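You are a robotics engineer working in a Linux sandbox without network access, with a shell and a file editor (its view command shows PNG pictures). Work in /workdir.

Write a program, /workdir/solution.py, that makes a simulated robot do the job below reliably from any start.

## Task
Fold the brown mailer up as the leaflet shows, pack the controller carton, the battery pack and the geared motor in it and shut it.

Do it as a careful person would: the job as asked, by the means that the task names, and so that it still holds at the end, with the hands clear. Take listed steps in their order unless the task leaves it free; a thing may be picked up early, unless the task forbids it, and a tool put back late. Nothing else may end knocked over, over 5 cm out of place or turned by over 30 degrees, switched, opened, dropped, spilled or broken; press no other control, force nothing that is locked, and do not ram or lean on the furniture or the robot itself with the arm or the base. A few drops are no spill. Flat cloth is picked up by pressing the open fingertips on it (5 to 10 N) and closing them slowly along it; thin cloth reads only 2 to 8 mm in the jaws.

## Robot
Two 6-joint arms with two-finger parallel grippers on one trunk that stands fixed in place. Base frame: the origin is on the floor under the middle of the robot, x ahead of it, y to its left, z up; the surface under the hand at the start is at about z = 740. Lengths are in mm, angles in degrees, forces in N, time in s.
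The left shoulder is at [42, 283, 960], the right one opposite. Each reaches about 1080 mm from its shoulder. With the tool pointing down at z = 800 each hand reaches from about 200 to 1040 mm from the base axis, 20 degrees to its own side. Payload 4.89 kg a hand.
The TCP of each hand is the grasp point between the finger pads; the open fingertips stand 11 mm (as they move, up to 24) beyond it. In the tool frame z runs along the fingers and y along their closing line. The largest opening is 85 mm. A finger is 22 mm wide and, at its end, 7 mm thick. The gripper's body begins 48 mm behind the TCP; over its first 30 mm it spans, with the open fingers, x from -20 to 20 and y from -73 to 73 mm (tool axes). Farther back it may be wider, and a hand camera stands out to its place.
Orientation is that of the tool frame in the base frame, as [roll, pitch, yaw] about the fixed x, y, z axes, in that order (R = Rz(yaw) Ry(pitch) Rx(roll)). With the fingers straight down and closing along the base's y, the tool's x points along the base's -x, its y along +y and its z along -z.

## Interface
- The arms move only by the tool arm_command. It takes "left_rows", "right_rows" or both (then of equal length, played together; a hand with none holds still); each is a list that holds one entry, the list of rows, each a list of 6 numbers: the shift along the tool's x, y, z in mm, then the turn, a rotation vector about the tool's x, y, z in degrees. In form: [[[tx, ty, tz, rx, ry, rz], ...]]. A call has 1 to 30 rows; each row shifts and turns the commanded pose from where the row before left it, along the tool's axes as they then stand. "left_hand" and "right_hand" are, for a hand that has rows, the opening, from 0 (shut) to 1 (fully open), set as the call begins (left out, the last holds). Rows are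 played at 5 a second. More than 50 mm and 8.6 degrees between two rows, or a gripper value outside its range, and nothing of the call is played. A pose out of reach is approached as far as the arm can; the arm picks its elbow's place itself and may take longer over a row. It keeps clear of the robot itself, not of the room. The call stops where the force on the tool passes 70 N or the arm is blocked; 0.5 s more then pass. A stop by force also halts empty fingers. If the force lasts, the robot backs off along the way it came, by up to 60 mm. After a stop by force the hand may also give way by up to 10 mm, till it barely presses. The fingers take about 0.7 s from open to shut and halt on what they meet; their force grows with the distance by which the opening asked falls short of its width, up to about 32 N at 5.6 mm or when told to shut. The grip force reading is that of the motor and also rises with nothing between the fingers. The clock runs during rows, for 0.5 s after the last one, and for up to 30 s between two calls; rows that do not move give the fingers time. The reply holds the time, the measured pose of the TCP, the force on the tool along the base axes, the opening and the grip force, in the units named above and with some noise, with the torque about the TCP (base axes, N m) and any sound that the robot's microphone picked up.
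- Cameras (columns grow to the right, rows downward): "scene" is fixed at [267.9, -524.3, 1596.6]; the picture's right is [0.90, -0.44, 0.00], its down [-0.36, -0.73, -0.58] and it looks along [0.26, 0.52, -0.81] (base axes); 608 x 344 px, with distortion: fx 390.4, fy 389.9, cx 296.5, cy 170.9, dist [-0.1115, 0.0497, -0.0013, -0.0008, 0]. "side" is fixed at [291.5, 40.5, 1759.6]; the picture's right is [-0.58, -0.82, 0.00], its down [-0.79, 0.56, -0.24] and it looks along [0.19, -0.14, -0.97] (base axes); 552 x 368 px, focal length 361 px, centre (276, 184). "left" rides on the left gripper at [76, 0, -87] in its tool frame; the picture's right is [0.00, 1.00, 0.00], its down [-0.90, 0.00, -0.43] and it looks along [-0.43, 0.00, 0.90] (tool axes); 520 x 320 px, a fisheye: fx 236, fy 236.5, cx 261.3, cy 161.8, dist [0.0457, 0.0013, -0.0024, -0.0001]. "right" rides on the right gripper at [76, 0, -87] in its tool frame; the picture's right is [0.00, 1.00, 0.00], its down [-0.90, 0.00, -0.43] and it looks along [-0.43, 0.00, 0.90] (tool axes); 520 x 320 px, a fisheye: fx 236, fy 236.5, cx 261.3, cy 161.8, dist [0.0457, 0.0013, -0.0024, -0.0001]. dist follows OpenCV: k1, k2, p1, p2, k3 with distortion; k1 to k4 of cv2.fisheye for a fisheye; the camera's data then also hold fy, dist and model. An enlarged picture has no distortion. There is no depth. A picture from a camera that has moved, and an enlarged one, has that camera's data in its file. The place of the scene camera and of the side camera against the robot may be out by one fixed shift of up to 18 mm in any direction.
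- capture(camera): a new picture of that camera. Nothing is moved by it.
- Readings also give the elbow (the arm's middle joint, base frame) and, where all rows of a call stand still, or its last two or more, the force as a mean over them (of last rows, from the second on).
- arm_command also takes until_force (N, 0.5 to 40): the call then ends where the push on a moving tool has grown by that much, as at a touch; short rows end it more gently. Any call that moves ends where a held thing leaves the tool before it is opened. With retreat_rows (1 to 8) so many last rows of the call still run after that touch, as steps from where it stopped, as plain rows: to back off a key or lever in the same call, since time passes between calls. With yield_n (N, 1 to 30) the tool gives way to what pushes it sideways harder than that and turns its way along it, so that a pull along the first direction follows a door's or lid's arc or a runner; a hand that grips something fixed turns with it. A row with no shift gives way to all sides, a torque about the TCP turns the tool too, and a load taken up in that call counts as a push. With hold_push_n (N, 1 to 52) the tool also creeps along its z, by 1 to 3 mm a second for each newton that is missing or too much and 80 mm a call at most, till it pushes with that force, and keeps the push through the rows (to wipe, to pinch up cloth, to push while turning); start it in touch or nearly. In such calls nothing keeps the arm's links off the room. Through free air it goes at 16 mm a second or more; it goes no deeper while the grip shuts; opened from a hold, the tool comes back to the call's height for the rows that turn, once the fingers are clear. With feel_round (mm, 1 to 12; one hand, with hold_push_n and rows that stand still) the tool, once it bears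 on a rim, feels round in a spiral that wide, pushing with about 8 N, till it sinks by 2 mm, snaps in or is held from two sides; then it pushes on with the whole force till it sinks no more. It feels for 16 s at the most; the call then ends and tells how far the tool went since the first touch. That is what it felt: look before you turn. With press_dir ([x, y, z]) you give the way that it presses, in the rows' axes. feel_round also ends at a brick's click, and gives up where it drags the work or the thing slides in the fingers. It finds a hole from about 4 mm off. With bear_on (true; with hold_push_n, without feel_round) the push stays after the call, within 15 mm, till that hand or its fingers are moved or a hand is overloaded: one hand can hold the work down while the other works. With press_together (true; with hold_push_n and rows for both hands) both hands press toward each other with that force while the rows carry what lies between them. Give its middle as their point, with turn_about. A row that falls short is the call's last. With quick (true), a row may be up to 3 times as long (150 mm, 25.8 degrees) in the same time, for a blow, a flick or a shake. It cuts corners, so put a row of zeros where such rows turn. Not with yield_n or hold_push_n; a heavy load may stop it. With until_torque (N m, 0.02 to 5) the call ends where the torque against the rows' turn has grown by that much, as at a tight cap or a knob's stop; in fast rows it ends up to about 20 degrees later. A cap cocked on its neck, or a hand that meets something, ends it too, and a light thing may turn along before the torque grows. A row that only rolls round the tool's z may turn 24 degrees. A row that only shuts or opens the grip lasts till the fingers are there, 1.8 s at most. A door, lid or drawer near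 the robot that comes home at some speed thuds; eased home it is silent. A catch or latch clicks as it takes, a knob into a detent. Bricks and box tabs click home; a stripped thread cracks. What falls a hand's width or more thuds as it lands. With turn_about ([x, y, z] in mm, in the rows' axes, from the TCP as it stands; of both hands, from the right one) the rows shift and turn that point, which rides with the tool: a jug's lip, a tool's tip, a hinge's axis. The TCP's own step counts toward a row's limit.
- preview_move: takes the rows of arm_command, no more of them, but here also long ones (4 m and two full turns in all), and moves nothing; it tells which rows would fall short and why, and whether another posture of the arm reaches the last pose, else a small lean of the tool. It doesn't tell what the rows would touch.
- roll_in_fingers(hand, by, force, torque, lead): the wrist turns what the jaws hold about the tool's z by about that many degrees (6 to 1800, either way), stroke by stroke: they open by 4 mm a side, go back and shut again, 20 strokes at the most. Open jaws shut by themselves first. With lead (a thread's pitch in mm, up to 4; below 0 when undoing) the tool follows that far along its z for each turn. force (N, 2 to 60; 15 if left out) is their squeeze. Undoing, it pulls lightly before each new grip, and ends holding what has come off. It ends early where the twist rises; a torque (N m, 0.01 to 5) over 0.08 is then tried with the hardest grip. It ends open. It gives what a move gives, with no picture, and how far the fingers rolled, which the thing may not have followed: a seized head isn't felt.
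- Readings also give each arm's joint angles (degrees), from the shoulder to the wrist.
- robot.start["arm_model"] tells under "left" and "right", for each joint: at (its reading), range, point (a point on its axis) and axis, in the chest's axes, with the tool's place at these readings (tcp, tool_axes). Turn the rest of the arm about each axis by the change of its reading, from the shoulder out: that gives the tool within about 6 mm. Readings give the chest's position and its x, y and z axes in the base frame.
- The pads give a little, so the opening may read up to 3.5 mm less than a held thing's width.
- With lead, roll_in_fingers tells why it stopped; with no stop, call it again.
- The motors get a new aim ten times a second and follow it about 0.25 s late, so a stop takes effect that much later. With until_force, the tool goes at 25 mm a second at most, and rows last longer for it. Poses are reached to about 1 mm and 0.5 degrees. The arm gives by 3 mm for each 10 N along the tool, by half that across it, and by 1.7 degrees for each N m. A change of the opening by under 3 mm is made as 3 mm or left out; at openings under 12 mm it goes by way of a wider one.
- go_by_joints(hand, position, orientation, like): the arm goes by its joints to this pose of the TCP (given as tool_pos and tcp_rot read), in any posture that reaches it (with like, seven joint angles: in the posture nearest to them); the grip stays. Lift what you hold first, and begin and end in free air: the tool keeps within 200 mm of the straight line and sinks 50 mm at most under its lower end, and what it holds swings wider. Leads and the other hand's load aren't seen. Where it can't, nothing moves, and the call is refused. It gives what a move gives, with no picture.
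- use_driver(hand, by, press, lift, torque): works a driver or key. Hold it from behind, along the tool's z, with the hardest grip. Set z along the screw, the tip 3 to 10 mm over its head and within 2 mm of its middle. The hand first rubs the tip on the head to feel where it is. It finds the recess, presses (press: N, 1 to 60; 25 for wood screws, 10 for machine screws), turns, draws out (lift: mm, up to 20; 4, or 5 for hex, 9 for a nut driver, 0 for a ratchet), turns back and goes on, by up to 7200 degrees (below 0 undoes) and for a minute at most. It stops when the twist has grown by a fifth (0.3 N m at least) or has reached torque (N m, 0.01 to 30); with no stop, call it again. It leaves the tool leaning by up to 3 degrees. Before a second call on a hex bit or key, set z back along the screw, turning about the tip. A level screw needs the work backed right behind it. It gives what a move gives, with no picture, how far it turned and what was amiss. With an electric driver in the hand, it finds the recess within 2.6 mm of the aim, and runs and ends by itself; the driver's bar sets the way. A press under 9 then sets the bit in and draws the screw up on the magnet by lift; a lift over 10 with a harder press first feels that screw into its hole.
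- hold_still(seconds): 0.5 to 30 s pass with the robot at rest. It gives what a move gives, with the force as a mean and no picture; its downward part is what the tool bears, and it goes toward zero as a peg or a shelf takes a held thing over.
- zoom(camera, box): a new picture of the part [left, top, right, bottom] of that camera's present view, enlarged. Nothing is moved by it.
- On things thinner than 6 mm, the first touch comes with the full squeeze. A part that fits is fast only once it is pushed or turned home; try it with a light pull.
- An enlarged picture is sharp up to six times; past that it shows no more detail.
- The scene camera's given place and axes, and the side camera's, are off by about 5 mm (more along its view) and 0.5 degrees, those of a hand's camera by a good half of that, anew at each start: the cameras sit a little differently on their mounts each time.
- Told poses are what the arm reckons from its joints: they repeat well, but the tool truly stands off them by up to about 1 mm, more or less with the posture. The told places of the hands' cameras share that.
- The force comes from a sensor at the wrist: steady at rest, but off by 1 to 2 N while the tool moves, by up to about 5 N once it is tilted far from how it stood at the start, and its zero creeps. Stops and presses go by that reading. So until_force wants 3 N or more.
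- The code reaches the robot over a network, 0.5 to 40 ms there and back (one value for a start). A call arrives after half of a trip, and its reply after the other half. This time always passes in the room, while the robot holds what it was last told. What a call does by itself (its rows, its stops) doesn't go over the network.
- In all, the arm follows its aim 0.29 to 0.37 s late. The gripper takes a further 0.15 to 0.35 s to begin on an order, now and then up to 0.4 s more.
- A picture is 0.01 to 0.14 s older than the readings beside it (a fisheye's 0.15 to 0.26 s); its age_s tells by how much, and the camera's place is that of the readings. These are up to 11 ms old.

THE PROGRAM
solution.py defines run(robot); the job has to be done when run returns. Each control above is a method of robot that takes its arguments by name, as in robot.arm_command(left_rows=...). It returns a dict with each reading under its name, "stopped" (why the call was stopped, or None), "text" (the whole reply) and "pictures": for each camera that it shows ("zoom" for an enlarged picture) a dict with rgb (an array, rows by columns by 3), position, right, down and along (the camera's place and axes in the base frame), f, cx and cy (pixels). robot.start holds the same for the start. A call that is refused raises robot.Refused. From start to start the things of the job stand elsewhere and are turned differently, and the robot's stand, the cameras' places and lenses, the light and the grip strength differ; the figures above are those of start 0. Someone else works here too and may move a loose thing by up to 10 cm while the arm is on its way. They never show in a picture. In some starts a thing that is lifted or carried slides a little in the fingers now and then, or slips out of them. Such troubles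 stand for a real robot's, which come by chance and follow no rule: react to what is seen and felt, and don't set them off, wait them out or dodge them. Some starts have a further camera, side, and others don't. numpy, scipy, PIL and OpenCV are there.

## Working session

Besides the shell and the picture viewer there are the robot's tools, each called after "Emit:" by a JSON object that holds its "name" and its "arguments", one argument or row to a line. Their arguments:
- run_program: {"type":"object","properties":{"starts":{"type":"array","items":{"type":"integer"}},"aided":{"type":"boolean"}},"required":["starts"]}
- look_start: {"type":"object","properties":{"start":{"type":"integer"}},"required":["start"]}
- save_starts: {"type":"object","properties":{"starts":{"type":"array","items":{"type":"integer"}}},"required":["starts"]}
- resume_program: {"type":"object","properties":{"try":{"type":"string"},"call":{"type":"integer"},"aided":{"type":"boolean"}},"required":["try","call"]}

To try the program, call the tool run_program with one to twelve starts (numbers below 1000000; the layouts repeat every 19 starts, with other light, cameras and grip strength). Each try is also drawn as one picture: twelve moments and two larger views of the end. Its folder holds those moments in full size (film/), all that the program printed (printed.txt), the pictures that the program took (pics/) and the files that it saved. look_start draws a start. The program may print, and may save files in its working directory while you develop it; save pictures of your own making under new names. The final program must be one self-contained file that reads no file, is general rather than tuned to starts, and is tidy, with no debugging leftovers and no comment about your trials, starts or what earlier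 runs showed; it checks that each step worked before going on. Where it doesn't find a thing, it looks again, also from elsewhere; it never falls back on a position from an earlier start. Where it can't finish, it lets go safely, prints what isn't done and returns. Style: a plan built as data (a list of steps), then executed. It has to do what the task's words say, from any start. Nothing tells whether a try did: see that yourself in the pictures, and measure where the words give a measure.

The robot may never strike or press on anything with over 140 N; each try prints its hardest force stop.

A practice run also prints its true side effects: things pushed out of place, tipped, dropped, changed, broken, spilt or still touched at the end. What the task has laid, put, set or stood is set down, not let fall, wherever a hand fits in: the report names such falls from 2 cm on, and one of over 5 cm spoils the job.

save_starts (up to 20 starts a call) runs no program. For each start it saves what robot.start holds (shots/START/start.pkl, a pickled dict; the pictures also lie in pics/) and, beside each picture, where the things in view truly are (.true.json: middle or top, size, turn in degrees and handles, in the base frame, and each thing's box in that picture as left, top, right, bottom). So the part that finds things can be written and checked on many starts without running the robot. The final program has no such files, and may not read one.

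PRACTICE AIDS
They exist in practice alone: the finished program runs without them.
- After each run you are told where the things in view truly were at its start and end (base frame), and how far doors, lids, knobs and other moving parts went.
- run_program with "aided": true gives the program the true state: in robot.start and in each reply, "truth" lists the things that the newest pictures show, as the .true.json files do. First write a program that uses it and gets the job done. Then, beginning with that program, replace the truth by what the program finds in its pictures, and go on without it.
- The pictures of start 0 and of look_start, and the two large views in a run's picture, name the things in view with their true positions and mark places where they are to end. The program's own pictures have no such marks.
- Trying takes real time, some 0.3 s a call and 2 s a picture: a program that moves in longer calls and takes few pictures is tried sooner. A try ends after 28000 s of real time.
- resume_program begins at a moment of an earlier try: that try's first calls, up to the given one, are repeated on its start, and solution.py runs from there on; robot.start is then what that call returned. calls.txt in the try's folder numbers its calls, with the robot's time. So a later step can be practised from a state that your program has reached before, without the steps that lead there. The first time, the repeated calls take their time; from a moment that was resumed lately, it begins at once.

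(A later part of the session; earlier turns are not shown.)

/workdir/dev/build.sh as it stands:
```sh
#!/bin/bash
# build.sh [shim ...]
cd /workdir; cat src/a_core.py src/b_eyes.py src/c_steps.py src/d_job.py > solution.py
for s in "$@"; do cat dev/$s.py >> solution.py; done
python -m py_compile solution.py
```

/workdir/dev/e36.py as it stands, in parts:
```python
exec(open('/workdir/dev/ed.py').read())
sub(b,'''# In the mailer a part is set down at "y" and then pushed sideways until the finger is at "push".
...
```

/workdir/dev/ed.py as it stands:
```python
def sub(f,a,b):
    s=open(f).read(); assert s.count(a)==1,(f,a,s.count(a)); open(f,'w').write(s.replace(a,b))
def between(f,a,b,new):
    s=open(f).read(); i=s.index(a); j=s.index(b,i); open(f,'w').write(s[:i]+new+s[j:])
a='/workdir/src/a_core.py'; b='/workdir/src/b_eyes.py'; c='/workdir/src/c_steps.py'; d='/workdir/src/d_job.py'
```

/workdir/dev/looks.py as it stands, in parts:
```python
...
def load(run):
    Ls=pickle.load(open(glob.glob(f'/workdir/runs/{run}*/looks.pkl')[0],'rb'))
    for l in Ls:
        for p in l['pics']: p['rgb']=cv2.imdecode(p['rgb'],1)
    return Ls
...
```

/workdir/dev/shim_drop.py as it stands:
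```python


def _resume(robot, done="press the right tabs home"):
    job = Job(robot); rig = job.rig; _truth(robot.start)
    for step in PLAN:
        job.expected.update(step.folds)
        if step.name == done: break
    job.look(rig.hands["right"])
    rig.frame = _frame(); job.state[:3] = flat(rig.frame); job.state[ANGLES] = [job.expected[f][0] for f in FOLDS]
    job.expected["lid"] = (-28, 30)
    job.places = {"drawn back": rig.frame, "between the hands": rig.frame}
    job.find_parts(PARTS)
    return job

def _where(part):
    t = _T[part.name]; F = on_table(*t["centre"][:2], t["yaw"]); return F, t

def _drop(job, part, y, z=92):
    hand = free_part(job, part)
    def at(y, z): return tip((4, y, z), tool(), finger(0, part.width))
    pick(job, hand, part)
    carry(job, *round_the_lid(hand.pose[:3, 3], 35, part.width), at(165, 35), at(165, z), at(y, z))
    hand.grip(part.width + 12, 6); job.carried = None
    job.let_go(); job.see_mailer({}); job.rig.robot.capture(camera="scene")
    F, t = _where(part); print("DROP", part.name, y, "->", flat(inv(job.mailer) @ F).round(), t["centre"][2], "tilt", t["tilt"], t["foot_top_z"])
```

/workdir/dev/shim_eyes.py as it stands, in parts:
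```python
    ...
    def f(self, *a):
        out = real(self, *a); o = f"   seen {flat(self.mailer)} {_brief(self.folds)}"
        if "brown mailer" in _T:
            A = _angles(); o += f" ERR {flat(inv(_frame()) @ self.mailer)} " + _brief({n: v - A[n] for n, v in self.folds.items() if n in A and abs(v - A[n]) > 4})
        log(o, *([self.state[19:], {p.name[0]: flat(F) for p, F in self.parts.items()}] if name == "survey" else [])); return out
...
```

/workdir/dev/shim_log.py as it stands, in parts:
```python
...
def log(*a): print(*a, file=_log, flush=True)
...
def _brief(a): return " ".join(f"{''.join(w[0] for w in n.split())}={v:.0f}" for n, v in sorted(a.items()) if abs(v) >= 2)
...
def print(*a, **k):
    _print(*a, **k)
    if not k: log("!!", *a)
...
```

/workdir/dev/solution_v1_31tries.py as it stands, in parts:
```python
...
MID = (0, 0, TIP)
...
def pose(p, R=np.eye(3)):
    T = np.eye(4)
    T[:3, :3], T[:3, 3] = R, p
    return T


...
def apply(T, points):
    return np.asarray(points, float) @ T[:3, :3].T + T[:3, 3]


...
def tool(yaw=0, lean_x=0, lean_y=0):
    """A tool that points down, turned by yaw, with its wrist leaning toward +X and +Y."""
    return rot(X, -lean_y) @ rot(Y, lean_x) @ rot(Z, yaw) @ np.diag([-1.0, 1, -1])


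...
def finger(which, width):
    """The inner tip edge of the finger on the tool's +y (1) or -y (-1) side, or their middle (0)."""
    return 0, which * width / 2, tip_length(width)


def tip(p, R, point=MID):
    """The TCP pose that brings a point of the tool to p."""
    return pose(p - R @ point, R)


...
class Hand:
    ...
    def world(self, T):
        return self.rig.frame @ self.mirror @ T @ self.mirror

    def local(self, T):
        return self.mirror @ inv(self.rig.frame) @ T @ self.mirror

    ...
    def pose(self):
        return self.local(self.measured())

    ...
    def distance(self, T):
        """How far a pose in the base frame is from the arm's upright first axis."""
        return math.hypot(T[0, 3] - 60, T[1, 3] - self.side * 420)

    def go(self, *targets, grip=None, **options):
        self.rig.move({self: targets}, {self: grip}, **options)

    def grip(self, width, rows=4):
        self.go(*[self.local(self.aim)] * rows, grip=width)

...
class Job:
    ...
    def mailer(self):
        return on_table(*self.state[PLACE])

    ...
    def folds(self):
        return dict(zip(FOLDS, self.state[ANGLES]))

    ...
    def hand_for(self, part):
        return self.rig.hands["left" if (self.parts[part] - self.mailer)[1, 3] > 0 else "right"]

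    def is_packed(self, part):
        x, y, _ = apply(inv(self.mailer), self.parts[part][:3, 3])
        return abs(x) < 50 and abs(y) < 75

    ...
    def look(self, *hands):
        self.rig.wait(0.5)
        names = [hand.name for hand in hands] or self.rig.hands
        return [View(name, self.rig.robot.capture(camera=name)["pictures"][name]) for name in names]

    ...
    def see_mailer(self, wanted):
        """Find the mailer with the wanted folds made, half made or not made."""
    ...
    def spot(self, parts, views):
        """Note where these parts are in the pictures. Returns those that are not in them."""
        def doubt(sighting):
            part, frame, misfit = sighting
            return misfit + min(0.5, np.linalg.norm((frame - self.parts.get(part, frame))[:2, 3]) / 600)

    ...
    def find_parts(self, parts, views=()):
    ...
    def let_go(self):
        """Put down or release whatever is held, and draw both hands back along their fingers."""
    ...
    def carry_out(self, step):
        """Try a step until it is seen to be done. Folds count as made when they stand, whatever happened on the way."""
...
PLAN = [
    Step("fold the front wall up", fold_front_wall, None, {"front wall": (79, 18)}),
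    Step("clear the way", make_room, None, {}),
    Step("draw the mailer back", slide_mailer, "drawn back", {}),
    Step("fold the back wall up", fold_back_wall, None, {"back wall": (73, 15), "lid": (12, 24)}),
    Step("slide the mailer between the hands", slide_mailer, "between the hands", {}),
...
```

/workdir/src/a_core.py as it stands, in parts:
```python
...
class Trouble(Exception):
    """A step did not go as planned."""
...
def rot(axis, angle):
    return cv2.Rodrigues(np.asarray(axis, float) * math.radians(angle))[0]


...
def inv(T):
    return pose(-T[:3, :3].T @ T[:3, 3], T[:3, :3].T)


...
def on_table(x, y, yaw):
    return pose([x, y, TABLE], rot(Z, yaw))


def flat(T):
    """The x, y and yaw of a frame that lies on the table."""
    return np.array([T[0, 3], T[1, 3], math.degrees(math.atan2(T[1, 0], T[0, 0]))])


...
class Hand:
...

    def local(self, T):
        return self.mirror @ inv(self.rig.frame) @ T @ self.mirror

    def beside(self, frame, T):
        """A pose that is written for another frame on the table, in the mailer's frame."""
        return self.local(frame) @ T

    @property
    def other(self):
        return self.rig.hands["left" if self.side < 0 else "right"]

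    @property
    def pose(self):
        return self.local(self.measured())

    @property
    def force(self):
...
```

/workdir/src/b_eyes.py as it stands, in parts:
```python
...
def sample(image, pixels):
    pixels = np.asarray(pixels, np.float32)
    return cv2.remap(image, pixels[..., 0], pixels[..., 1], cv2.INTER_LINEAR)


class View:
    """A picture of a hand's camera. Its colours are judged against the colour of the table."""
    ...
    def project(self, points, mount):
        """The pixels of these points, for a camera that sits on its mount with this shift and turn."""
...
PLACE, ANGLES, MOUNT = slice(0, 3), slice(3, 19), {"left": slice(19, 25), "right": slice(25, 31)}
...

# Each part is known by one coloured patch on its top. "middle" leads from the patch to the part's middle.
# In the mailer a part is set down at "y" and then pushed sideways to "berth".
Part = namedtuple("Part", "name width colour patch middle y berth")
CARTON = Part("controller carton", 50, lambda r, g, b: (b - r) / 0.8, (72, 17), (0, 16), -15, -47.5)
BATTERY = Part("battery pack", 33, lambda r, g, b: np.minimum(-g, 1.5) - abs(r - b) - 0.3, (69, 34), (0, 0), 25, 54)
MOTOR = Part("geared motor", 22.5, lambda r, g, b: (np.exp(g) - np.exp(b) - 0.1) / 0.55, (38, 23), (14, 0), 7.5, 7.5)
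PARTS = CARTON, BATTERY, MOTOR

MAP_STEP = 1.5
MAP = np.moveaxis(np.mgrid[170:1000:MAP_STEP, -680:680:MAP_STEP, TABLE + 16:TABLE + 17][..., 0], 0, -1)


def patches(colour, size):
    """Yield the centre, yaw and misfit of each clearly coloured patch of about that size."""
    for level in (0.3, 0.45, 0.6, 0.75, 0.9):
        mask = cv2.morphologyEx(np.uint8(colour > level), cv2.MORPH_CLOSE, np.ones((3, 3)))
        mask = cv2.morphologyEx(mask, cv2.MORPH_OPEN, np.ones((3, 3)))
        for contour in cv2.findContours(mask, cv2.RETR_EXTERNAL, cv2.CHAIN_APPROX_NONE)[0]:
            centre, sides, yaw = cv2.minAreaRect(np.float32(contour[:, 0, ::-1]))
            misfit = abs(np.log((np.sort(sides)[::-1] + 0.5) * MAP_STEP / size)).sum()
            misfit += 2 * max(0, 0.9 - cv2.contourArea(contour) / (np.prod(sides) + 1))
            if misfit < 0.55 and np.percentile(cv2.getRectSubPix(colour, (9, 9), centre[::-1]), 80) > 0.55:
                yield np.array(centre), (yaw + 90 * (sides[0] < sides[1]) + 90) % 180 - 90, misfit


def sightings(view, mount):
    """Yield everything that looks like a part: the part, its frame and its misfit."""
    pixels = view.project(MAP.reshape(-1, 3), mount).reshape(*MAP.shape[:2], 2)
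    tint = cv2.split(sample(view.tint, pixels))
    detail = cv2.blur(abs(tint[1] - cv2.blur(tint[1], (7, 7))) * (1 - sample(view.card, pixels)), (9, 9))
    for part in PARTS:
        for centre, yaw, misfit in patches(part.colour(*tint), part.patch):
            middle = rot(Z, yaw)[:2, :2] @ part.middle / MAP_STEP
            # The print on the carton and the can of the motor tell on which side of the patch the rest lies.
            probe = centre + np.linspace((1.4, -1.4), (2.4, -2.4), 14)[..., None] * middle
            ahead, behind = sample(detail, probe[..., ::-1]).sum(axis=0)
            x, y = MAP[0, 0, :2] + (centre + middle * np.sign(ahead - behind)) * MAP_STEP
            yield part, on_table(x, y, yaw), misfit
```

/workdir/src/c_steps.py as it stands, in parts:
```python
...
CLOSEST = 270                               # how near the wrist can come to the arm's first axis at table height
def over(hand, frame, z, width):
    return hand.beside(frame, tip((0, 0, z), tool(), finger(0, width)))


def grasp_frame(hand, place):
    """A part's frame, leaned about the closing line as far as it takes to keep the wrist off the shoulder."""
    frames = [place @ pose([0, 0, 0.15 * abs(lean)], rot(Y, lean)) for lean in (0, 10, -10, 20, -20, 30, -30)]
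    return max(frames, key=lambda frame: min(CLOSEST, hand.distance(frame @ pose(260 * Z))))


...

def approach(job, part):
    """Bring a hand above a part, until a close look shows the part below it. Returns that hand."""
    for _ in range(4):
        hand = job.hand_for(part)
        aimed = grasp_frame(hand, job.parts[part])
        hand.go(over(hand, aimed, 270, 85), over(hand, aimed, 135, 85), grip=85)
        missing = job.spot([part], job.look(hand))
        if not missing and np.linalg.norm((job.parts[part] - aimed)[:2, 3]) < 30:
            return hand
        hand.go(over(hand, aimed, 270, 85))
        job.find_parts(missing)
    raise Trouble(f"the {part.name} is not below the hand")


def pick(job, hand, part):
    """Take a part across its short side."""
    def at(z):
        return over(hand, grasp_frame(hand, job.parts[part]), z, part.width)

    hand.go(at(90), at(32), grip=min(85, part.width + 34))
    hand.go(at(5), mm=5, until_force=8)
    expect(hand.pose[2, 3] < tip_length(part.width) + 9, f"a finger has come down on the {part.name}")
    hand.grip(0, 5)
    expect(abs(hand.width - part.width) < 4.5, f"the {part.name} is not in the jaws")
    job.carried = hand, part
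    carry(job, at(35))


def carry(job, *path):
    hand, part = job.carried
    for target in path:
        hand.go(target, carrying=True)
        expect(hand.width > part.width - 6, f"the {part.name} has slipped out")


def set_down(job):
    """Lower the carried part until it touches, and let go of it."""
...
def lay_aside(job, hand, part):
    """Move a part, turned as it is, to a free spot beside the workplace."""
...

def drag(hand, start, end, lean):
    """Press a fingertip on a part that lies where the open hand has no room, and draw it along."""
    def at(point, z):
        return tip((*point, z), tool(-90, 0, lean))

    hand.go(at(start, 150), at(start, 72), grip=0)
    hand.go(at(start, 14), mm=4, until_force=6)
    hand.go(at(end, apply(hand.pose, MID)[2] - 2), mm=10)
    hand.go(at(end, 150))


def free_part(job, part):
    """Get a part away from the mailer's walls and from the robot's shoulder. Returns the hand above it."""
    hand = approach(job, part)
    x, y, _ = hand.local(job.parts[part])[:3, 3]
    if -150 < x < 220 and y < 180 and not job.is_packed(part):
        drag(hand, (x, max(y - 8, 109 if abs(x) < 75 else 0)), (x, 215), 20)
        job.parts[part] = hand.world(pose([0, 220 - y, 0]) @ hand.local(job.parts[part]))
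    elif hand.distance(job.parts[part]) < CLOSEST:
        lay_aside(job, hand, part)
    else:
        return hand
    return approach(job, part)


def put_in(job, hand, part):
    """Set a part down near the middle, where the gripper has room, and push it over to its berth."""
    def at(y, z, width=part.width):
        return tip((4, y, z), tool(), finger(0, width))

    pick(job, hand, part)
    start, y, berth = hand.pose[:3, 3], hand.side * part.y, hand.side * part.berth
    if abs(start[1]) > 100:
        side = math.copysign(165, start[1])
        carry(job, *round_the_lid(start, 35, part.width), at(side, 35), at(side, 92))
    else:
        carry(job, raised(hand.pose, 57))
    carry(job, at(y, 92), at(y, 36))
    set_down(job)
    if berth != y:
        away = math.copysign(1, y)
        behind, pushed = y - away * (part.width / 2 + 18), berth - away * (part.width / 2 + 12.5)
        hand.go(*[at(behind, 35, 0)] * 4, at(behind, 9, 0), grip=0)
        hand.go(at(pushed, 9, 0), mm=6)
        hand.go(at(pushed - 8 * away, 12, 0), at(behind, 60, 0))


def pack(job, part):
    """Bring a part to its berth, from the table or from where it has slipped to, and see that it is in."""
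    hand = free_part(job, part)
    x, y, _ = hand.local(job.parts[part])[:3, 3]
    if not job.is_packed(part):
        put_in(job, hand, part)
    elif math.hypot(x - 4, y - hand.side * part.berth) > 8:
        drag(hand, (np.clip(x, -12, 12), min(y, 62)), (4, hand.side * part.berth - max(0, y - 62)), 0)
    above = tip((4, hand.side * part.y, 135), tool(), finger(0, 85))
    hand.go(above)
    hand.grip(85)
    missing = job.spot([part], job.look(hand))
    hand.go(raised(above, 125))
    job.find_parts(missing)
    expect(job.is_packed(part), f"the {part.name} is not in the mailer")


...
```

View /tmp/m.png

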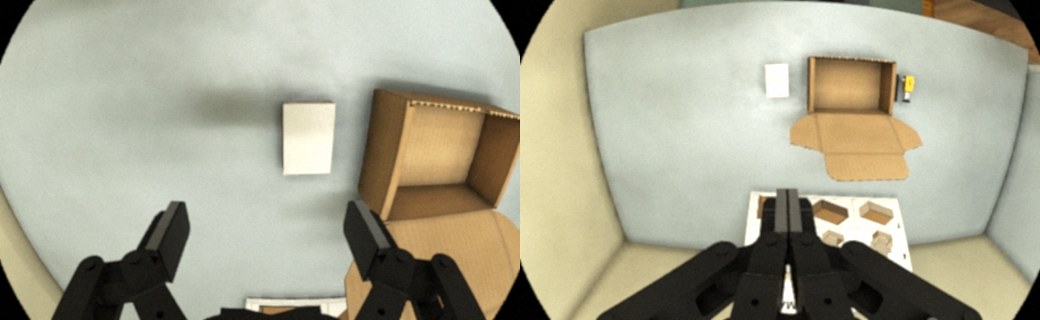

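```bash
cd /workdir; cat > dev/e37.py <<'E'
exec(open('/workdir/dev/ed.py').read())
between(b,'# Each part is known by one','MAP_STEP = 1.5','''# In the mailer a part is set down at "y" and then pushed sideways to "berth".
Part = namedtuple("Part", "name length width y berth")
CARTON = Part("controller carton", 74, 50, -15, -47.5)
BATTERY = Part("battery pack", 68, 33, 25, 54)
MOTOR = Part("geared motor", 66, 22.5, 7.5, 7.5)
PARTS = CARTON, BATTERY, MOTOR


def whiteness(r, g, b):
    return cv2.morphologyEx(np.min([r, g, b], axis=0), cv2.MORPH_TOPHAT, np.ones((41, 41))) / 0.14


# A part is known by one coloured patch. "middle" leads from the patch to the part's middle.
# The carton's plain underside is the least telling, so any other sighting of the carton counts for more.
Mark = namedtuple("Mark", "part colour size middle doubt")
MARKS = (Mark(CARTON, lambda r, g, b: (b - r) / 0.8, (72, 17), (0, 16), 0),
         Mark(CARTON, whiteness, (74, 50), (0, 0), 1),
         Mark(BATTERY, lambda r, g, b: np.minimum(-g, 1.5) - abs(r - b) - 0.3, (69, 34), (0, 0), 0),
         Mark(MOTOR, lambda r, g, b: (np.exp(g) - np.exp(b) - 0.1) / 0.55, (38, 23), (14, 0), 0))

''')
sub(b,'''    for part in PARTS:
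        for centre, yaw, misfit in patches(part.colour(*tint), part.patch):
            middle = rot(Z, yaw)[:2, :2] @ part.middle / MAP_STEP''','''    for mark in MARKS:
        for centre, yaw, misfit in patches(mark.colour(*tint), mark.size):
            middle = rot(Z, yaw)[:2, :2] @ mark.middle / MAP_STEP''')
sub(b,"yield part, on_table(x, y, yaw), misfit","yield mark.part, on_table(x, y, yaw), misfit + mark.doubt")
E
python dev/e37.py; cat > /tmp/w.py <<'E'
import pickle, sys, glob, cv2, numpy as np
from multiprocessing import Pool
exec(open('src/a_core.py').read()+open('src/b_eyes.py').read())
MARKS=MARKS[1:2]
def one(f):
    out=[]
    for l in pickle.load(open(f,'rb')):
        t=l['truth'].get('controller carton')
        if not t or l['tag']=='see_mailer' or 'state' not in l or len(l['state'])!=31: continue
        for p in l['pics']:
            q=dict(p); q['rgb']=cv2.imdecode(p['rgb'],1); v=View(p['name'],q)
            S=[(m-1,F) for _,F,m in sightings(v,l['state'][MOUNT[p['name']]])]
            d=lambda F: np.linalg.norm(F[:2,3]-t['centre'][:2])
            out.append((f,l['tag'],t['tilt'],sorted([(round(m,2),round(d(F))) for m,F in S if d(F)<30])[:1],sorted([(round(m,2),*flat(inv(on_table(*l['state'][:3]))@F).round()) for m,F in S if d(F)>=30])[:1]))
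    return out
if __name__=='__main__':
    R=sum(Pool(8).map(one,sorted(glob.glob('runs/*/looks.pkl'))),[]); pickle.dump(R,open('/tmp/R.pkl','wb'))
    print(len(R),'views; overturned:',[r[3] for r in R if r[2]==180 and r[3]][:14], sum(r[2]==180 for r in R))
    F=[r for r in R if r[4]]; print(len(F),'false'); print([tuple(map(float,r[4][0][:3])) for r in sorted(F,key=lambda r:r[4])][:30])
E
time python /tmp/w.py
```

```text
398 views; overturned: [[(np.float64(0.06), 7)], [(np.float64(0.06), 4)], [(np.float64(0.03), 9)], [(np.float64(0.03), 3)], [(np.float64(0.05), 7)], [(np.float64(0.08), 6)], [(np.float64(0.09), 6)], [(np.float64(0.08), 4)], [(np.float64(0.4), 19)], [(np.float64(0.42), 18)], [(np.float64(0.07), 7)], [(np.float64(0.04), 4)], [(np.float64(0.02), 8)], [(np.float64(0.01), 3)]] 41
104 false
[(0.14, -240.0, -215.0), (0.21, 658.0, 148.0), (0.24, 1.0, 113.0), (0.27, -19.0, -108.0), (0.27, 324.0, 339.0), (0.28, -166.0, -595.0), (0.29, 44.0, 160.0), (0.3, 221.0, 642.0), (0.31, 316.0, -54.0), (0.32, 36.0, 374.0), (0.32, 315.0, -63.0), (0.32, 327.0, -38.0), (0.33, -144.0, 582.0), (0.33, 139.0, 248.0), (0.34, 230.0, -179.0), (0.35, -8.0, 687.0), (0.36, -242.0, -448.0), (0.36, -149.0, -617.0), (0.36, 39.0, 665.0), (0.36, 141.0, 250.0), (0.36, 280.0, 293.0), (0.36, 592.0, -226.0), (0.37, 593.0, -228.0), (0.38, 2.0, 243.0), (0.39, 143.0, 118.0), (0.4, 136.0, 678.0), (0.4, 181.0, -670.0), (0.41, 3.0, 244.0), (0.41, 157.0, 610.0), (0.41, 172.0, -653.0)]
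real	0m31.305s
user	0m58.563s
sys	0m2.422s
```

```bash
cd /workdir; cat > dev/e38.py <<'E'
exec(open('/workdir/dev/ed.py').read())
sub(b,"# The carton's plain underside is the least telling, so any other sighting of the carton counts for more.","# The carton's plain underside is easily mistaken, so its fit starts out with some doubt.")
sub(b,"(74, 50), (0, 0), 1)","(74, 50), (0, 0), 0.43)")
sub(b,'''def patches(colour, size):
    """Yield the centre, yaw and misfit of each clearly coloured patch of about that size."""
''','''def patches(mark, tint):
    """Yield the centre, yaw and misfit of each patch of the mark's colour and of about its size."""
    colour = mark.colour(*tint)
''')
sub(b,"misfit = abs(np.log((np.sort(sides)[::-1] + 0.5) * MAP_STEP / size)).sum()","misfit = mark.doubt + abs(np.log((np.sort(sides)[::-1] + 0.5) * MAP_STEP / mark.size)).sum()")
sub(b,"in patches(mark.colour(*tint), mark.size):","in patches(mark, tint):")
sub(b,"misfit + mark.doubt\n","misfit\n")
between(c,'def drag(hand','def put_in','''def draw_clear(job, hand, part):
    """Pinch a part with the jaws parallel to the side wall, and draw it away from the mailer."""
    x, y, yaw = flat(hand.local(job.parts[part]))
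    size = part.length if abs(yaw) < 45 else part.width
    R = rot(Z, (yaw + 45) % 90 - 45) @ tool(-90, 0, 20)

    def at(y, z):
        return tip((x, y, z), R, finger(0, size))

    y = max(y, 112 if abs(x) < 110 else 0)
    hand.go(at(y + 40, 150), at(y + 20, 72), at(y, 36))
    hand.go(at(y, 8), mm=5, until_force=8)
    hand.grip(0, 5)
    hand.go(at(210, 11), mm=15, carrying=True)
    hand.grip(85)
    hand.go(at(240, 150))
    job.parts[part] = hand.world(pose([x, 210, 0], rot(Z, yaw)))


def free_part(job, part):
    """Get a part away from the mailer's walls and from the robot's shoulder. Returns the hand above it."""
    hand = approach(job, part)
    knuckles = apply(hand.local(job.parts[part]), [-76 * Y, 0 * Y, 76 * Y])
    if not job.is_packed(part) and any(-80 < x < 150 and y < (110 if x < 60 else 135) for x, y, _ in knuckles):
        draw_clear(job, hand, part)
    elif hand.distance(job.parts[part]) < CLOSEST:
        lay_aside(job, hand, part)
    else:
        return hand
    return approach(job, part)


def drag_to_berth(job, hand, part):
    """Press a fingertip on a part that has slipped into the mailer, and draw it to its berth."""
    def at(point, z):
        return tip((*point, z), tool(-90))

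    here = hand.local(job.parts[part])[:2, 3]
    start = np.clip(here, (-12, -62), (12, 62))
    end = start + (4, hand.side * part.berth) - here
    hand.go(at(start, 150), at(start, 72), grip=0)
    hand.go(at(start, 14), mm=4, until_force=6)
    hand.go(at(end, apply(hand.pose, MID)[2] - 3), mm=6)
    hand.go(at(end, 150))


''')
between(c,'''    x, y, _ = hand.local(job.parts[part])[:3, 3]
    if not job.is_packed(part):
        put_in''','    above = tip','''    if job.is_packed(part):
        drag_to_berth(job, hand, part)
    else:
        put_in(job, hand, part)
''')
E
python dev/e38.py
cat > dev/x.py <<'E'


def run(robot):
    job = _resume(robot)
    for y in (150, 125, 108, 101):
        for part in PARTS:
            try: _drop(job, part, y)
            except Trouble as t: print("   DROP TROUBLE", t); job.let_go(); continue
            for k in range(3):
                try:
                    hand = free_part(job, part)
                    F, t = _where(part); print("   freed", flat(inv(job.mailer) @ F).round(), t["tilt"])
                    pick(job, hand, part); spot = job.mailer @ pose([-20 if part is not BATTERY else 100, hand.side * 300, 0])
                    carry(job, over(hand, spot, 35, part.width), over(hand, spot, 12, part.width)); set_down(job); job.parts[part] = spot
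                    job.let_go(); break
                except Trouble as t:
                    print("   TROUBLE", t); job.let_go(); job.see_mailer({})
E
dev/build.sh shim_log shim_eyes shim_drop x
```

```text
(no output)
```

Emit:
{"name": "resume_program", "arguments": {
  "try": "072_start90417",
  "call": 265,
  "aided": true
}}

```text
start 90417: the program ran to its end; ended at 1795 s after 817 calls; force stops 0; side effects: km controller was dropped, not set down; controller carton was let fall 9 cm into its place; picture: runs/075_start90417/film.png
truly, at the start (base frame, mm): brown mailer middle [401.0, -99.0, 741.0], turned -88.0 degrees; controller carton middle [532.0, -337.0, 749.0], turned 23.0 degrees; brown mailer inside top [405.0, -99.0, 743.0], turned -88.0 degrees; battery pack middle [644.0, 273.0, 749.0], turned 14.0 degrees; geared motor middle [453.0, 297.0, 749.0], turned 12.0 degrees; brown mailer right lid wing middle [587.0, -198.0, 741.0], turned to 0.0 degrees (shut 90.0, open 0.0); brown mailer left back ear middle [487.0, 21.0, 741.0], turned to 0.0 degrees (shut 90.0, open 0.0); brown mailer left inner wall middle [394.0, 98.0, 741.0], turned to 0.0 degrees (shut 90.0, open 0.0); brown mailer left lid wing middle [579.0, 14.0, 741.0], turned to 0.0 degrees (shut 90.0, open 0.0); brown mailer left wall top middle [395.0, 63.0, 741.0], turned to 0.0 degrees (shut 90.0, open 0.0); brown mailer right back ear middle [496.0, -212.0, 741.0], turned to 0.0 degrees (shut 90.0, open 0.0); leaflet middle [833.0, -112.0, 873.0], turned -94.0 degrees; brown mailer left outer wall middle [397.0, 27.0, 741.0], turned to -0.0 degrees (shut 90.0, open 0.0); brown mailer lid middle [583.0, -92.0, 741.0], turned to -0.0 degrees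 (shut 90.0, open 0.0); brown mailer tuck flap middle [669.0, -89.0, 741.0], turned to -0.0 degrees (shut 90.0, open 0.0); brown mailer back wall middle [493.0, -95.0, 741.0], turned to -0.0 degrees (shut 90.0, open 0.0)
truly, at the end (base frame, mm): 
truly, parts that move: brown mailer right lid wing turns from 90 (shut) to 0 (open) degrees: 0 at the start, 0 to 0 on the way, 0 at the end; brown mailer left back ear turns from 90 (shut) to 0 (open) degrees: 0 at the start, 0 to 89.5 on the way, 89.5 at the end; brown mailer left inner wall turns from 90 (shut) to 0 (open) degrees: 0 at the start, 0 to 86.5 on the way, 86.5 at the end; brown mailer left lid wing turns from 90 (shut) to 0 (open) degrees: 0 at the start, -1.1 to 0 on the way, -1.1 at the end; brown mailer left wall top turns from 90 (shut) to 0 (open) degrees: 0 at the start, 0 to 92.9 on the way, 92.9 at the end; brown mailer right back ear turns from 90 (shut) to 0 (open) degrees: 0 at the start, 0 to 89.5 on the way, 89.5 at the end; brown mailer left outer wall turns from 90 (shut) to 0 (open) degrees: -0 at the start, -0 to 89.6 on the way, 89.6 at the end; brown mailer lid turns from 90 (shut) to 0 (open) degrees: -0 at the start, -27.6 to -0 on the way, -27.6 at the end
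DROP controller carton 150 -> [   7. -152.   -1.] 749.0 tilt 0 [740.0, 758.0]
   freed [   7. -212.   -2.] 0
DROP battery pack 150 -> [  7. 147. -33.] 749.0 tilt 0 [740.0, 758.0]
   freed [  7. 212. -34.] 0
DROP geared motor 150 -> [  1. 151.   0.] 749.0 tilt 0 [740.0, 759.0]
   freed [ -1. 213.   2.] 0
DROP controller carton 125 -> [   4. -126.   -0.] 749.0 tilt 0 [740.0, 758.0]
   freed [   4. -213.    1.] 0
DROP battery pack 125 -> [  4. 124.  -2.] 749.0 tilt 0 [740.0, 758.0]
   TROUBLE the battery pack is not below the hand
   TROUBLE the battery pack is not below the hand
   TROUBLE the battery pack is not below the hand
DROP geared motor 125 -> [  2. 125.   4.] 767.0 tilt 0 [758.0, 777.0]
   freed [  8. 210.   8.] 0
   TROUBLE the geared motor is not in the jaws
   freed [-43. 284.   4.] 0
DROP controller carton 108 -> [   2. -106.   -1.] 835.0 tilt 0 [826.0, 844.0]
   TROUBLE the controller carton is not below the hand
   TROUBLE the controller carton is not below the hand
   TROUBLE the controller carton is not below the hand
DROP battery pack 108 -> [ 10. 207.   7.] 749.0 tilt 0 [740.0, 758.0]
   freed [ 10. 207.   7.] 0
DROP geared motor 108 -> [-20. 300.  -1.] 749.0 tilt 0 [740.0, 759.0]
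   freed [-20. 300.  -1.] 0
   DROP TROUBLE the controller carton is not below the hand
DROP battery pack 101 -> [  9. 207.   8.] 749.0 tilt 0 [740.0, 758.0]
   freed [  9. 207.   8.] 0
DROP geared motor 101 -> [-18. 310.  -2.] 749.0 tilt 0 [740.0, 759.0]
   freed [-18. 310.  -2.] 0
```

```bash
cd /workdir; grep -n "^!!\|part \|stopped" runs/075_start90417/log.txt | cut -c1-118 | sed 's/stopped in row.*as was asked.*/TOUCH/; s/stopped in row.*/STOP/' | grep -v TOUCH | awk '/battery pack 125/{p=1} p' | head -60 | cut -d: -f2- | sed 's/controller //; s/geared //; s/ pack//' | sed -n '1,9p;36,56p'; python - <<'E'
import cv2, numpy as np, glob, pickle
L=pickle.load(open('runs/075_start90417/looks.pkl','rb'))
a=[l for l in L if l['tag']=='approach' and l['pics'][0]['name']=='left' and abs(l['truth']['battery pack']['centre'][1]-l['truth']['brown mailer']['centre'][1]-124)<6]
b=[l for l in L if l['tag']=='approach' and l['pics'][0]['name']=='right'][-8:]
ims=[cv2.imdecode(l['pics'][0]['rgb'],1)[...,::-1] for l in (a[1],b[-1])]
fs=sorted(glob.glob('runs/075_start90417/pics/*scene.png'),key=lambda f:int(f.split('/')[-1].split('_')[0]))
sc=[cv2.resize(cv2.imread(f)[130:344,100:448],(520,320)) for f in fs[6:8]]
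cv2.imwrite('/tmp/m.png', np.vstack([np.hstack(ims),np.hstack(sc)]))
E
```

```text
!! DROP battery 125 -> [  4. 124.  -2.] 749.0 tilt 0 [740.0, 758.0]
   part battery [  4. 124.  -1.] ERR [0. 0. 2.] 749.0 0
   part battery MISSING
   part battery [  4. 119.  -2.] ERR [ 1. -5.  1.] 749.0 0
   part battery MISSING
   part battery [  4. 120.  -2.] ERR [ 1. -4.  1.] 749.0 0
   part battery MISSING
   part battery [  4. 120.  -2.] ERR [ 1. -4.  0.] 749.0 0
!!    TROUBLE the battery is not below the hand
   part motor [-42. 280.   2.] ERR [ 0. -4. -2.] 749.0 0
!!    freed [-43. 284.   4.] 0
1157 set_down:841 L(-19,300,5) e0,-0,3 w22.4 |  @4,-1,0 t0 STOP
   part carton [ -18. -299.    2.] ERR [1. 2. 2.] 749.0 0
!! DROP carton 108 -> [   2. -106.   -1.] 835.0 tilt 0 [826.0, 844.0]
   part carton MISSING
   part carton [  11. -156.   -6.] ERR [  9. -50.  -6.] 835.0 0
   part carton MISSING
   part carton [  10. -143.   -5.] ERR [  8. -37.  -4.] 835.0 0
   part carton MISSING
   part carton [  11. -143.   -4.] ERR [  9. -37.  -4.] 835.0 0
   part carton MISSING
   part carton [  10. -143.   -4.] ERR [  8. -37.  -4.] 835.0 0
!!    TROUBLE the carton is not below the hand
   part carton MISSING
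   part carton [  10. -143.   -4.] ERR [  8. -37.  -4.] 835.0 0
   part carton MISSING
   part carton [  10. -143.   -4.] ERR [  8. -37.  -4.] 835.0 0
   part carton MISSING
   part carton [  10. -144.   -6.] ERR [  8. -37.  -5.] 835.0 0
   part carton MISSING
```

View /tmp/m.png

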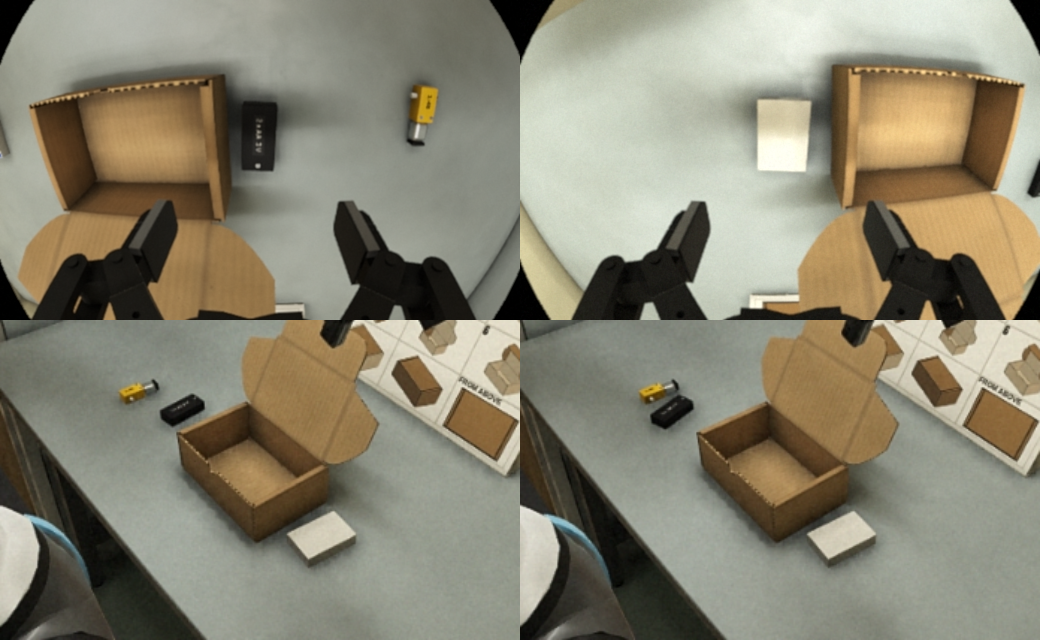

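```bash
cd /workdir; cat > /tmp/w2.py <<'E'
import pickle, sys, cv2, numpy as np
exec(open('src/a_core.py').read()+open('src/b_eyes.py').read())
L=pickle.load(open('runs/075_start90417/looks.pkl','rb'))
a=[l for l in L if l['tag']=='approach' and l['pics'][0]['name']=='left' and abs(l['truth']['battery pack']['centre'][1]-l['truth']['brown mailer']['centre'][1]-124)<6]
b=[l for l in L if l['tag']=='approach' and l['pics'][0]['name']=='right'][-8:]
out=[]
for l,mark,c in ((a[1],MARKS[2],None),(b[-1],MARKS[1],(446,-222))):
    p=dict(l['pics'][0]); p['rgb']=cv2.imdecode(p['rgb'],1); v=View(p['name'],p)
    px=v.project(MAP.reshape(-1,3),np.zeros(6)).reshape(*MAP.shape[:2],2); t=cv2.split(sample(v.tint,px))
    c=c or l['truth'][mark.part.name]['centre'][:2]; i,j=((np.array(c)-MAP[0,0,:2])/MAP_STEP).astype(int)
    col=mark.colour(*t); print(col[i,j-24:j+25:2].round(1)); print(col[i-32:i+33:2,j].round(1)); print(t[1][i,j-24:j+25:2].round(1))
    out.append(cv2.resize(np.uint8(np.clip(col[i-50:i+50,j-60:j+60]/1.5,0,1)*255),None,fx=3,fy=3,interpolation=0))
cv2.imwrite('/tmp/m.png',np.hstack(out))
E
python /tmp/w2.py
```

```text
[ 0.3  0.7  0.8  0.8  0.7  0.8  1.1  1.1  1.1  1.1  0.7 -0.2  0.5  1.1
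  1.1  1.1  1.1  0.2  0.  -0.1 -0.2 -0.2 -0.3 -0.3 -0.3]
[-0.2 -0.1  0.   0.3  0.4  1.1  1.1  1.1  1.1  1.1  0.8  0.4  0.8  1.
  0.6  0.8  0.5  0.9  0.6  0.5  0.7  0.7  0.8  1.   1.1  1.1  1.1  1.1
  0.8 -0.1 -0.2 -0.2 -0.3]
[-1.4 -1.5 -1.2 -1.1 -1.  -1.1 -1.7 -1.7 -1.7 -1.5 -1.1 -0.1 -0.9 -1.6
 -1.7 -1.8 -1.7 -0.5 -0.3 -0.2 -0.1 -0.1 -0.  -0.  -0. ]
[0.1 0.2 0.  2.4 3.1 3.1 3.1 3.2 3.3 3.2 3.3 3.2 3.2 3.3 3.1 2.9 3.  2.8
 3.  3.  0.4 0.3 0.6 1.  1.3]
[0.4 0.8 2.5 4.4 4.5 4.3 4.1 3.6 2.9 2.4 2.3 2.  2.  2.2 2.2 2.8 3.2 3.3
 3.3 3.2 3.  2.9 3.  2.9 2.9 2.9 2.9 1.9 0.7 0.9 1.  1.1 0.7]
[-0.2 -0.2 -0.3  0.1  0.2  0.2  0.2  0.2  0.2  0.2  0.2  0.2  0.2  0.2
  0.2  0.1  0.1  0.1  0.1  0.1 -0.5 -0.5 -0.5 -0.5 -0.6]
```

View /tmp/m.png

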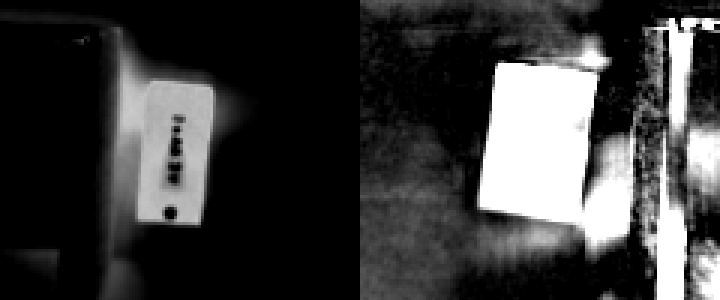

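```bash
cd /workdir; cp src/b_eyes.py /tmp/b_old.py; cat > dev/e39.py <<'E'
exec(open('/workdir/dev/ed.py').read())
sub(b,"for level in (0.3, 0.45, 0.6, 0.75, 0.9):","for level in (0.3, 0.45, 0.6, 0.75, 0.9, 1.05, 1.4, 1.9):")
between(c,'def draw_clear(','def drag_to_berth','')
between(c,'def approach(','def pick(','''def draw_clear(job, hand, part):
    """Pinch a part with the jaws parallel to the side wall, and draw it away from the mailer."""
    x, y, yaw = flat(hand.local(job.parts[part]))
    size = part.length if abs(yaw) < 45 else part.width
    R = rot(Z, (yaw + 45) % 90 - 45) @ tool(-90, 0, 20)

    def at(y, z):
        return tip((x, y, z), R, finger(0, size))

    y = max(y, 112 if abs(x) < 110 else 0)
    hand.go(at(y + 40, 150), at(y + 20, 72), at(y, 36), grip=85)
    hand.go(at(y, 8), mm=5, until_force=8)
    hand.grip(0, 5)
    hand.go(at(220, 11), mm=15, carrying=True)
    hand.grip(85)
    hand.go(at(250, 150))
    job.parts[part] = hand.world(pose([x, 220, 0], rot(Z, yaw)))


def approach(job, part):
    """Bring a hand above a part, until a look shows it there with room for the fingers, or in the mailer."""
    for _ in range(5):
        hand = job.hand_for(part)
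        aimed = grasp_frame(hand, job.parts[part])
        hand.go(over(hand, aimed, 270, 85), over(hand, aimed, 135, 85), grip=85)
        missing = job.spot([part], job.look(hand))
        below = not missing and np.linalg.norm((job.parts[part] - aimed)[:2, 3]) < 30
        if not below:
            hand.go(over(hand, aimed, 270, 85))
            job.find_parts(missing)
            hand = job.hand_for(part)
        if job.is_crowded(part):
            draw_clear(job, hand, part)
        elif below or job.is_packed(part):
            return hand
    raise Trouble(f"the {part.name} is not below the hand")


''')
sub(c,'''    hand = free_part(job, part)
''','''    hand = approach(job, part)
    if hand.distance(job.parts[part]) < CLOSEST:
        lay_aside(job, hand, part)
        hand = approach(job, part)
''')
sub(d,'''    @property
    def station(self):''','''    def is_crowded(self, part):
        """Whether the open hand would meet the standing walls or the lid on its way down to a part outside them."""
        knuckles = apply(inv(self.mailer) @ self.parts[part], [-76 * Y, 0 * Y, 76 * Y])
        return (self.folds["left wall top"] > 45 and not self.is_packed(part)
                and any(-80 < x < 150 and abs(y) < (110 if x < 60 else 135) for x, y, _ in knuckles))

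    @property
    def station(self):''')
E
python dev/e39.py; sed -i 's/free_part/approach/' dev/shim_drop.py dev/x.py
cat > /tmp/w.py <<'E'
import pickle, sys, glob, cv2, numpy as np
from multiprocessing import Pool
G={}
for k,f in (('old','/tmp/b_old.py'),('new','src/b_eyes.py')):
    G[k]={'__name__':k}; exec(open('src/a_core.py').read()+open(f).read(),G[k])
def one(f):
    out=[]
    for l in pickle.load(open(f,'rb')):
        if l['tag']=='see_mailer' or 'state' not in l or len(l['state'])!=31 or 'geared motor' not in l['truth']: continue
        res={}
        for k,g in G.items():
            S=[]
            for p in l['pics']:
                q=dict(p); q['rgb']=cv2.imdecode(p['rgb'],1); v=g['View'](p['name'],q)
                S+=list(g['sightings'](v,l['state'][g['MOUNT'][p['name']]]))
            for part in g['PARTS']:
                t=l['truth'].get(part.name)
                if not t: continue
                s=sorted([(m,np.linalg.norm(F[:2,3]-t['centre'][:2])) for P,F,m in S if P==part])
                res[k,part.name[0]]=(round(float(s[0][0]),2),round(float(s[0][1]))) if s else None
        out+=[(f[5:8],l['tag'][:4],n,res['old',n],res['new',n]) for n in 'cbg' if ('old',n) in res]
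    return out
if __name__=='__main__':
    R=sum(Pool(8).map(one,sorted(glob.glob('runs/*/looks.pkl'))),[])
    cls=lambda r: 'none' if r is None else 'ok' if r[1]<12 else 'off'
    from collections import Counter
    print(Counter((cls(r[3]),cls(r[4])) for r in R))
    print([r for r in R if cls(r[4])=='off' and cls(r[3])!='off'][:14])
    print('mean err',[np.mean([r[i][1] for r in R if cls(r[3])==cls(r[4])=='ok']).round(2) for i in (3,4)])
E
python /tmp/w.py
```

```text
Counter({('ok', 'ok'): 685, ('none', 'none'): 397, ('off', 'off'): 94, ('none', 'off'): 4, ('none', 'ok'): 1, ('ok', 'off'): 1})
[('075', 'appr', 'c', None, (0.45, 38)), ('075', 'appr', 'c', None, (0.45, 38)), ('075', 'appr', 'b', (0.52, 9), (0.5, 450)), ('075', 'appr', 'c', None, (0.54, 38)), ('075', 'appr', 'b', None, (0.53, 81))]
mean err [np.float64(3.47), np.float64(3.49)]
```

```bash
cd /workdir; sed -i 's/0.75, 0.9, 1.05, 1.4, 1.9)/0.75, 0.9, 1.4, 1.9)/' src/b_eyes.py
cat >> dev/shim_drop.py <<'E'

def _trial(robot, ys):
    job = _resume(robot)
    try:
        for step in PLAN[12:]:
            if step.action is pack:
                for k in range(2):
                    try: _drop(job, step.subject, ys[PARTS.index(step.subject)]); break
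                    except Trouble as t: print("DROP TROUBLE", t); job.let_go()
            job.carry_out(step)
            if step.action is pack:
                F, t = _where(step.subject); print("   packed", flat(inv(job.mailer) @ F).round(), t["tilt"], t["foot_top_z"])
        print("DONE", _brief(job.folds))
    except Trouble as t: print("GAVE UP", t)
E
cat > dev/x.py <<'E'


def run(robot): _trial(robot, (108, 124, 101))
E
dev/build.sh shim_log shim_eyes shim_drop x
```

```text
(no output)
```

Emit:
{"name": "resume_program", "arguments": {
  "try": "072_start90417",
  "call": 265,
  "aided": true
}}

```text
start 90417: the program ran to its end; ended at 724 s after 199 calls; force stops 0; side effects: none; picture: runs/076_start90417/film.png
truly, at the start (base frame, mm): brown mailer middle [401.0, -99.0, 741.0], turned -88.0 degrees; controller carton middle [532.0, -337.0, 749.0], turned 23.0 degrees; brown mailer inside top [405.0, -99.0, 743.0], turned -88.0 degrees; battery pack middle [644.0, 273.0, 749.0], turned 14.0 degrees; geared motor middle [453.0, 297.0, 749.0], turned 12.0 degrees; brown mailer right lid wing middle [587.0, -198.0, 741.0], turned to 0.0 degrees (shut 90.0, open 0.0); brown mailer left back ear middle [487.0, 21.0, 741.0], turned to 0.0 degrees (shut 90.0, open 0.0); brown mailer left inner wall middle [394.0, 98.0, 741.0], turned to 0.0 degrees (shut 90.0, open 0.0); brown mailer left lid wing middle [579.0, 14.0, 741.0], turned to 0.0 degrees (shut 90.0, open 0.0); brown mailer left wall top middle [395.0, 63.0, 741.0], turned to 0.0 degrees (shut 90.0, open 0.0); brown mailer right back ear middle [496.0, -212.0, 741.0], turned to 0.0 degrees (shut 90.0, open 0.0); leaflet middle [833.0, -112.0, 873.0], turned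 -94.0 degrees; brown mailer left outer wall middle [397.0, 27.0, 741.0], turned to -0.0 degrees (shut 90.0, open 0.0); brown mailer lid middle [583.0, -92.0, 741.0], turned to -0.0 degrees (shut 90.0, open 0.0); brown mailer tuck flap middle [669.0, -89.0, 741.0], turned to -0.0 degrees (shut 90.0, open 0.0); brown mailer back wall middle [493.0, -95.0, 741.0], turned to -0.0 degrees (shut 90.0, open 0.0)
truly, at the end (base frame, mm): brown mailer middle [440.0, -82.0, 741.0], turned -92.0 degrees; controller carton middle [439.0, -127.0, 752.0], turned -3.0 degrees; brown mailer inside top [444.0, -82.0, 743.0], turned -92.0 degrees; battery pack middle [644.0, 273.0, 749.0], turned 14.0 degrees; geared motor middle [453.0, 297.0, 749.0], turned 12.0 degrees; brown mailer right lid wing middle [525.0, -190.0, 857.0], turned to 0.0 degrees (shut 90.0, open 0.0); brown mailer left lid wing middle [531.0, 22.0, 857.0], turned to -0.8 degrees (shut 90.0, open 0.0); brown mailer tuck flap middle [569.0, -85.0, 933.0], turned to -0.4 degrees (shut 90.0, open 0.0); brown mailer left wall top middle [442.0, 8.0, 806.0], turned to 92.9 degrees (shut 90.0, open 0.0); brown mailer right wall top middle [438.0, -172.0, 806.0], turned to 93.5 degrees (shut 90.0, open 0.0); brown mailer lid middle [527.0, -84.0, 857.0], turned to -27.6 degrees (shut 90.0, open 0.0); brown mailer left outer wall middle [443.0, 12.0, 774.0], turned to 89.6 degrees (shut 90.0, open 0.0); brown mailer right outer wall middle [438.0, -175.0, 774.0], turned to 89.6 degrees (shut 90.0, open 0.0); brown mailer left inner wall middle [442.0, 5.0, 774.0], turned to 86.5 degrees (shut 90.0, open 0.0); brown mailer right inner wall middle [438.0, -168.0, 774.0], turned to 85.9 degrees (shut 90.0, open 0.0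); brown mailer front wall middle [381.0, -80.0, 774.0], turned to 89.3 degrees (shut 90.0, open 0.0)
truly, parts that move: brown mailer right lid wing turns from 90 (shut) to 0 (open) degrees: 0 at the start, 0 to 0 on the way, 0 at the end; brown mailer left back ear turns from 90 (shut) to 0 (open) degrees: 0 at the start, 0 to 89.5 on the way, 89.5 at the end; brown mailer left inner wall turns from 90 (shut) to 0 (open) degrees: 0 at the start, 0 to 86.5 on the way, 86.5 at the end; brown mailer left lid wing turns from 90 (shut) to 0 (open) degrees: 0 at the start, -0.8 to 0 on the way, -0.8 at the end; brown mailer left wall top turns from 90 (shut) to 0 (open) degrees: 0 at the start, 0 to 92.9 on the way, 92.9 at the end; brown mailer right back ear turns from 90 (shut) to 0 (open) degrees: 0 at the start, 0 to 0 on the way, 0 at the end; brown mailer left outer wall turns from 90 (shut) to 0 (open) degrees: -0 at the start, -0 to 89.6 on the way, 89.6 at the end; brown mailer lid turns from 90 (shut) to 0 (open) degrees: -0 at the start, -27.6 to -0 on the way, -27.6 at the end
DROP controller carton 108 -> [   5. -108.   -0.] 836.0 tilt 0 [826.0, 845.0]
pack the controller carton: not to be found: controller carton
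pack the controller carton: not to be found: controller carton
pack the controller carton: not to be found: controller carton
pack the controller carton: not to be found: controller carton
pack the controller carton: not to be found: controller carton
GAVE UP 5 attempts have failed
```

```bash
cd /workdir; cat > dev/x.py <<'E'


def run(robot): _trial(robot, (52, 62, 45))
E
dev/build.sh shim_log shim_eyes shim_drop x
```

```text
(no output)
```

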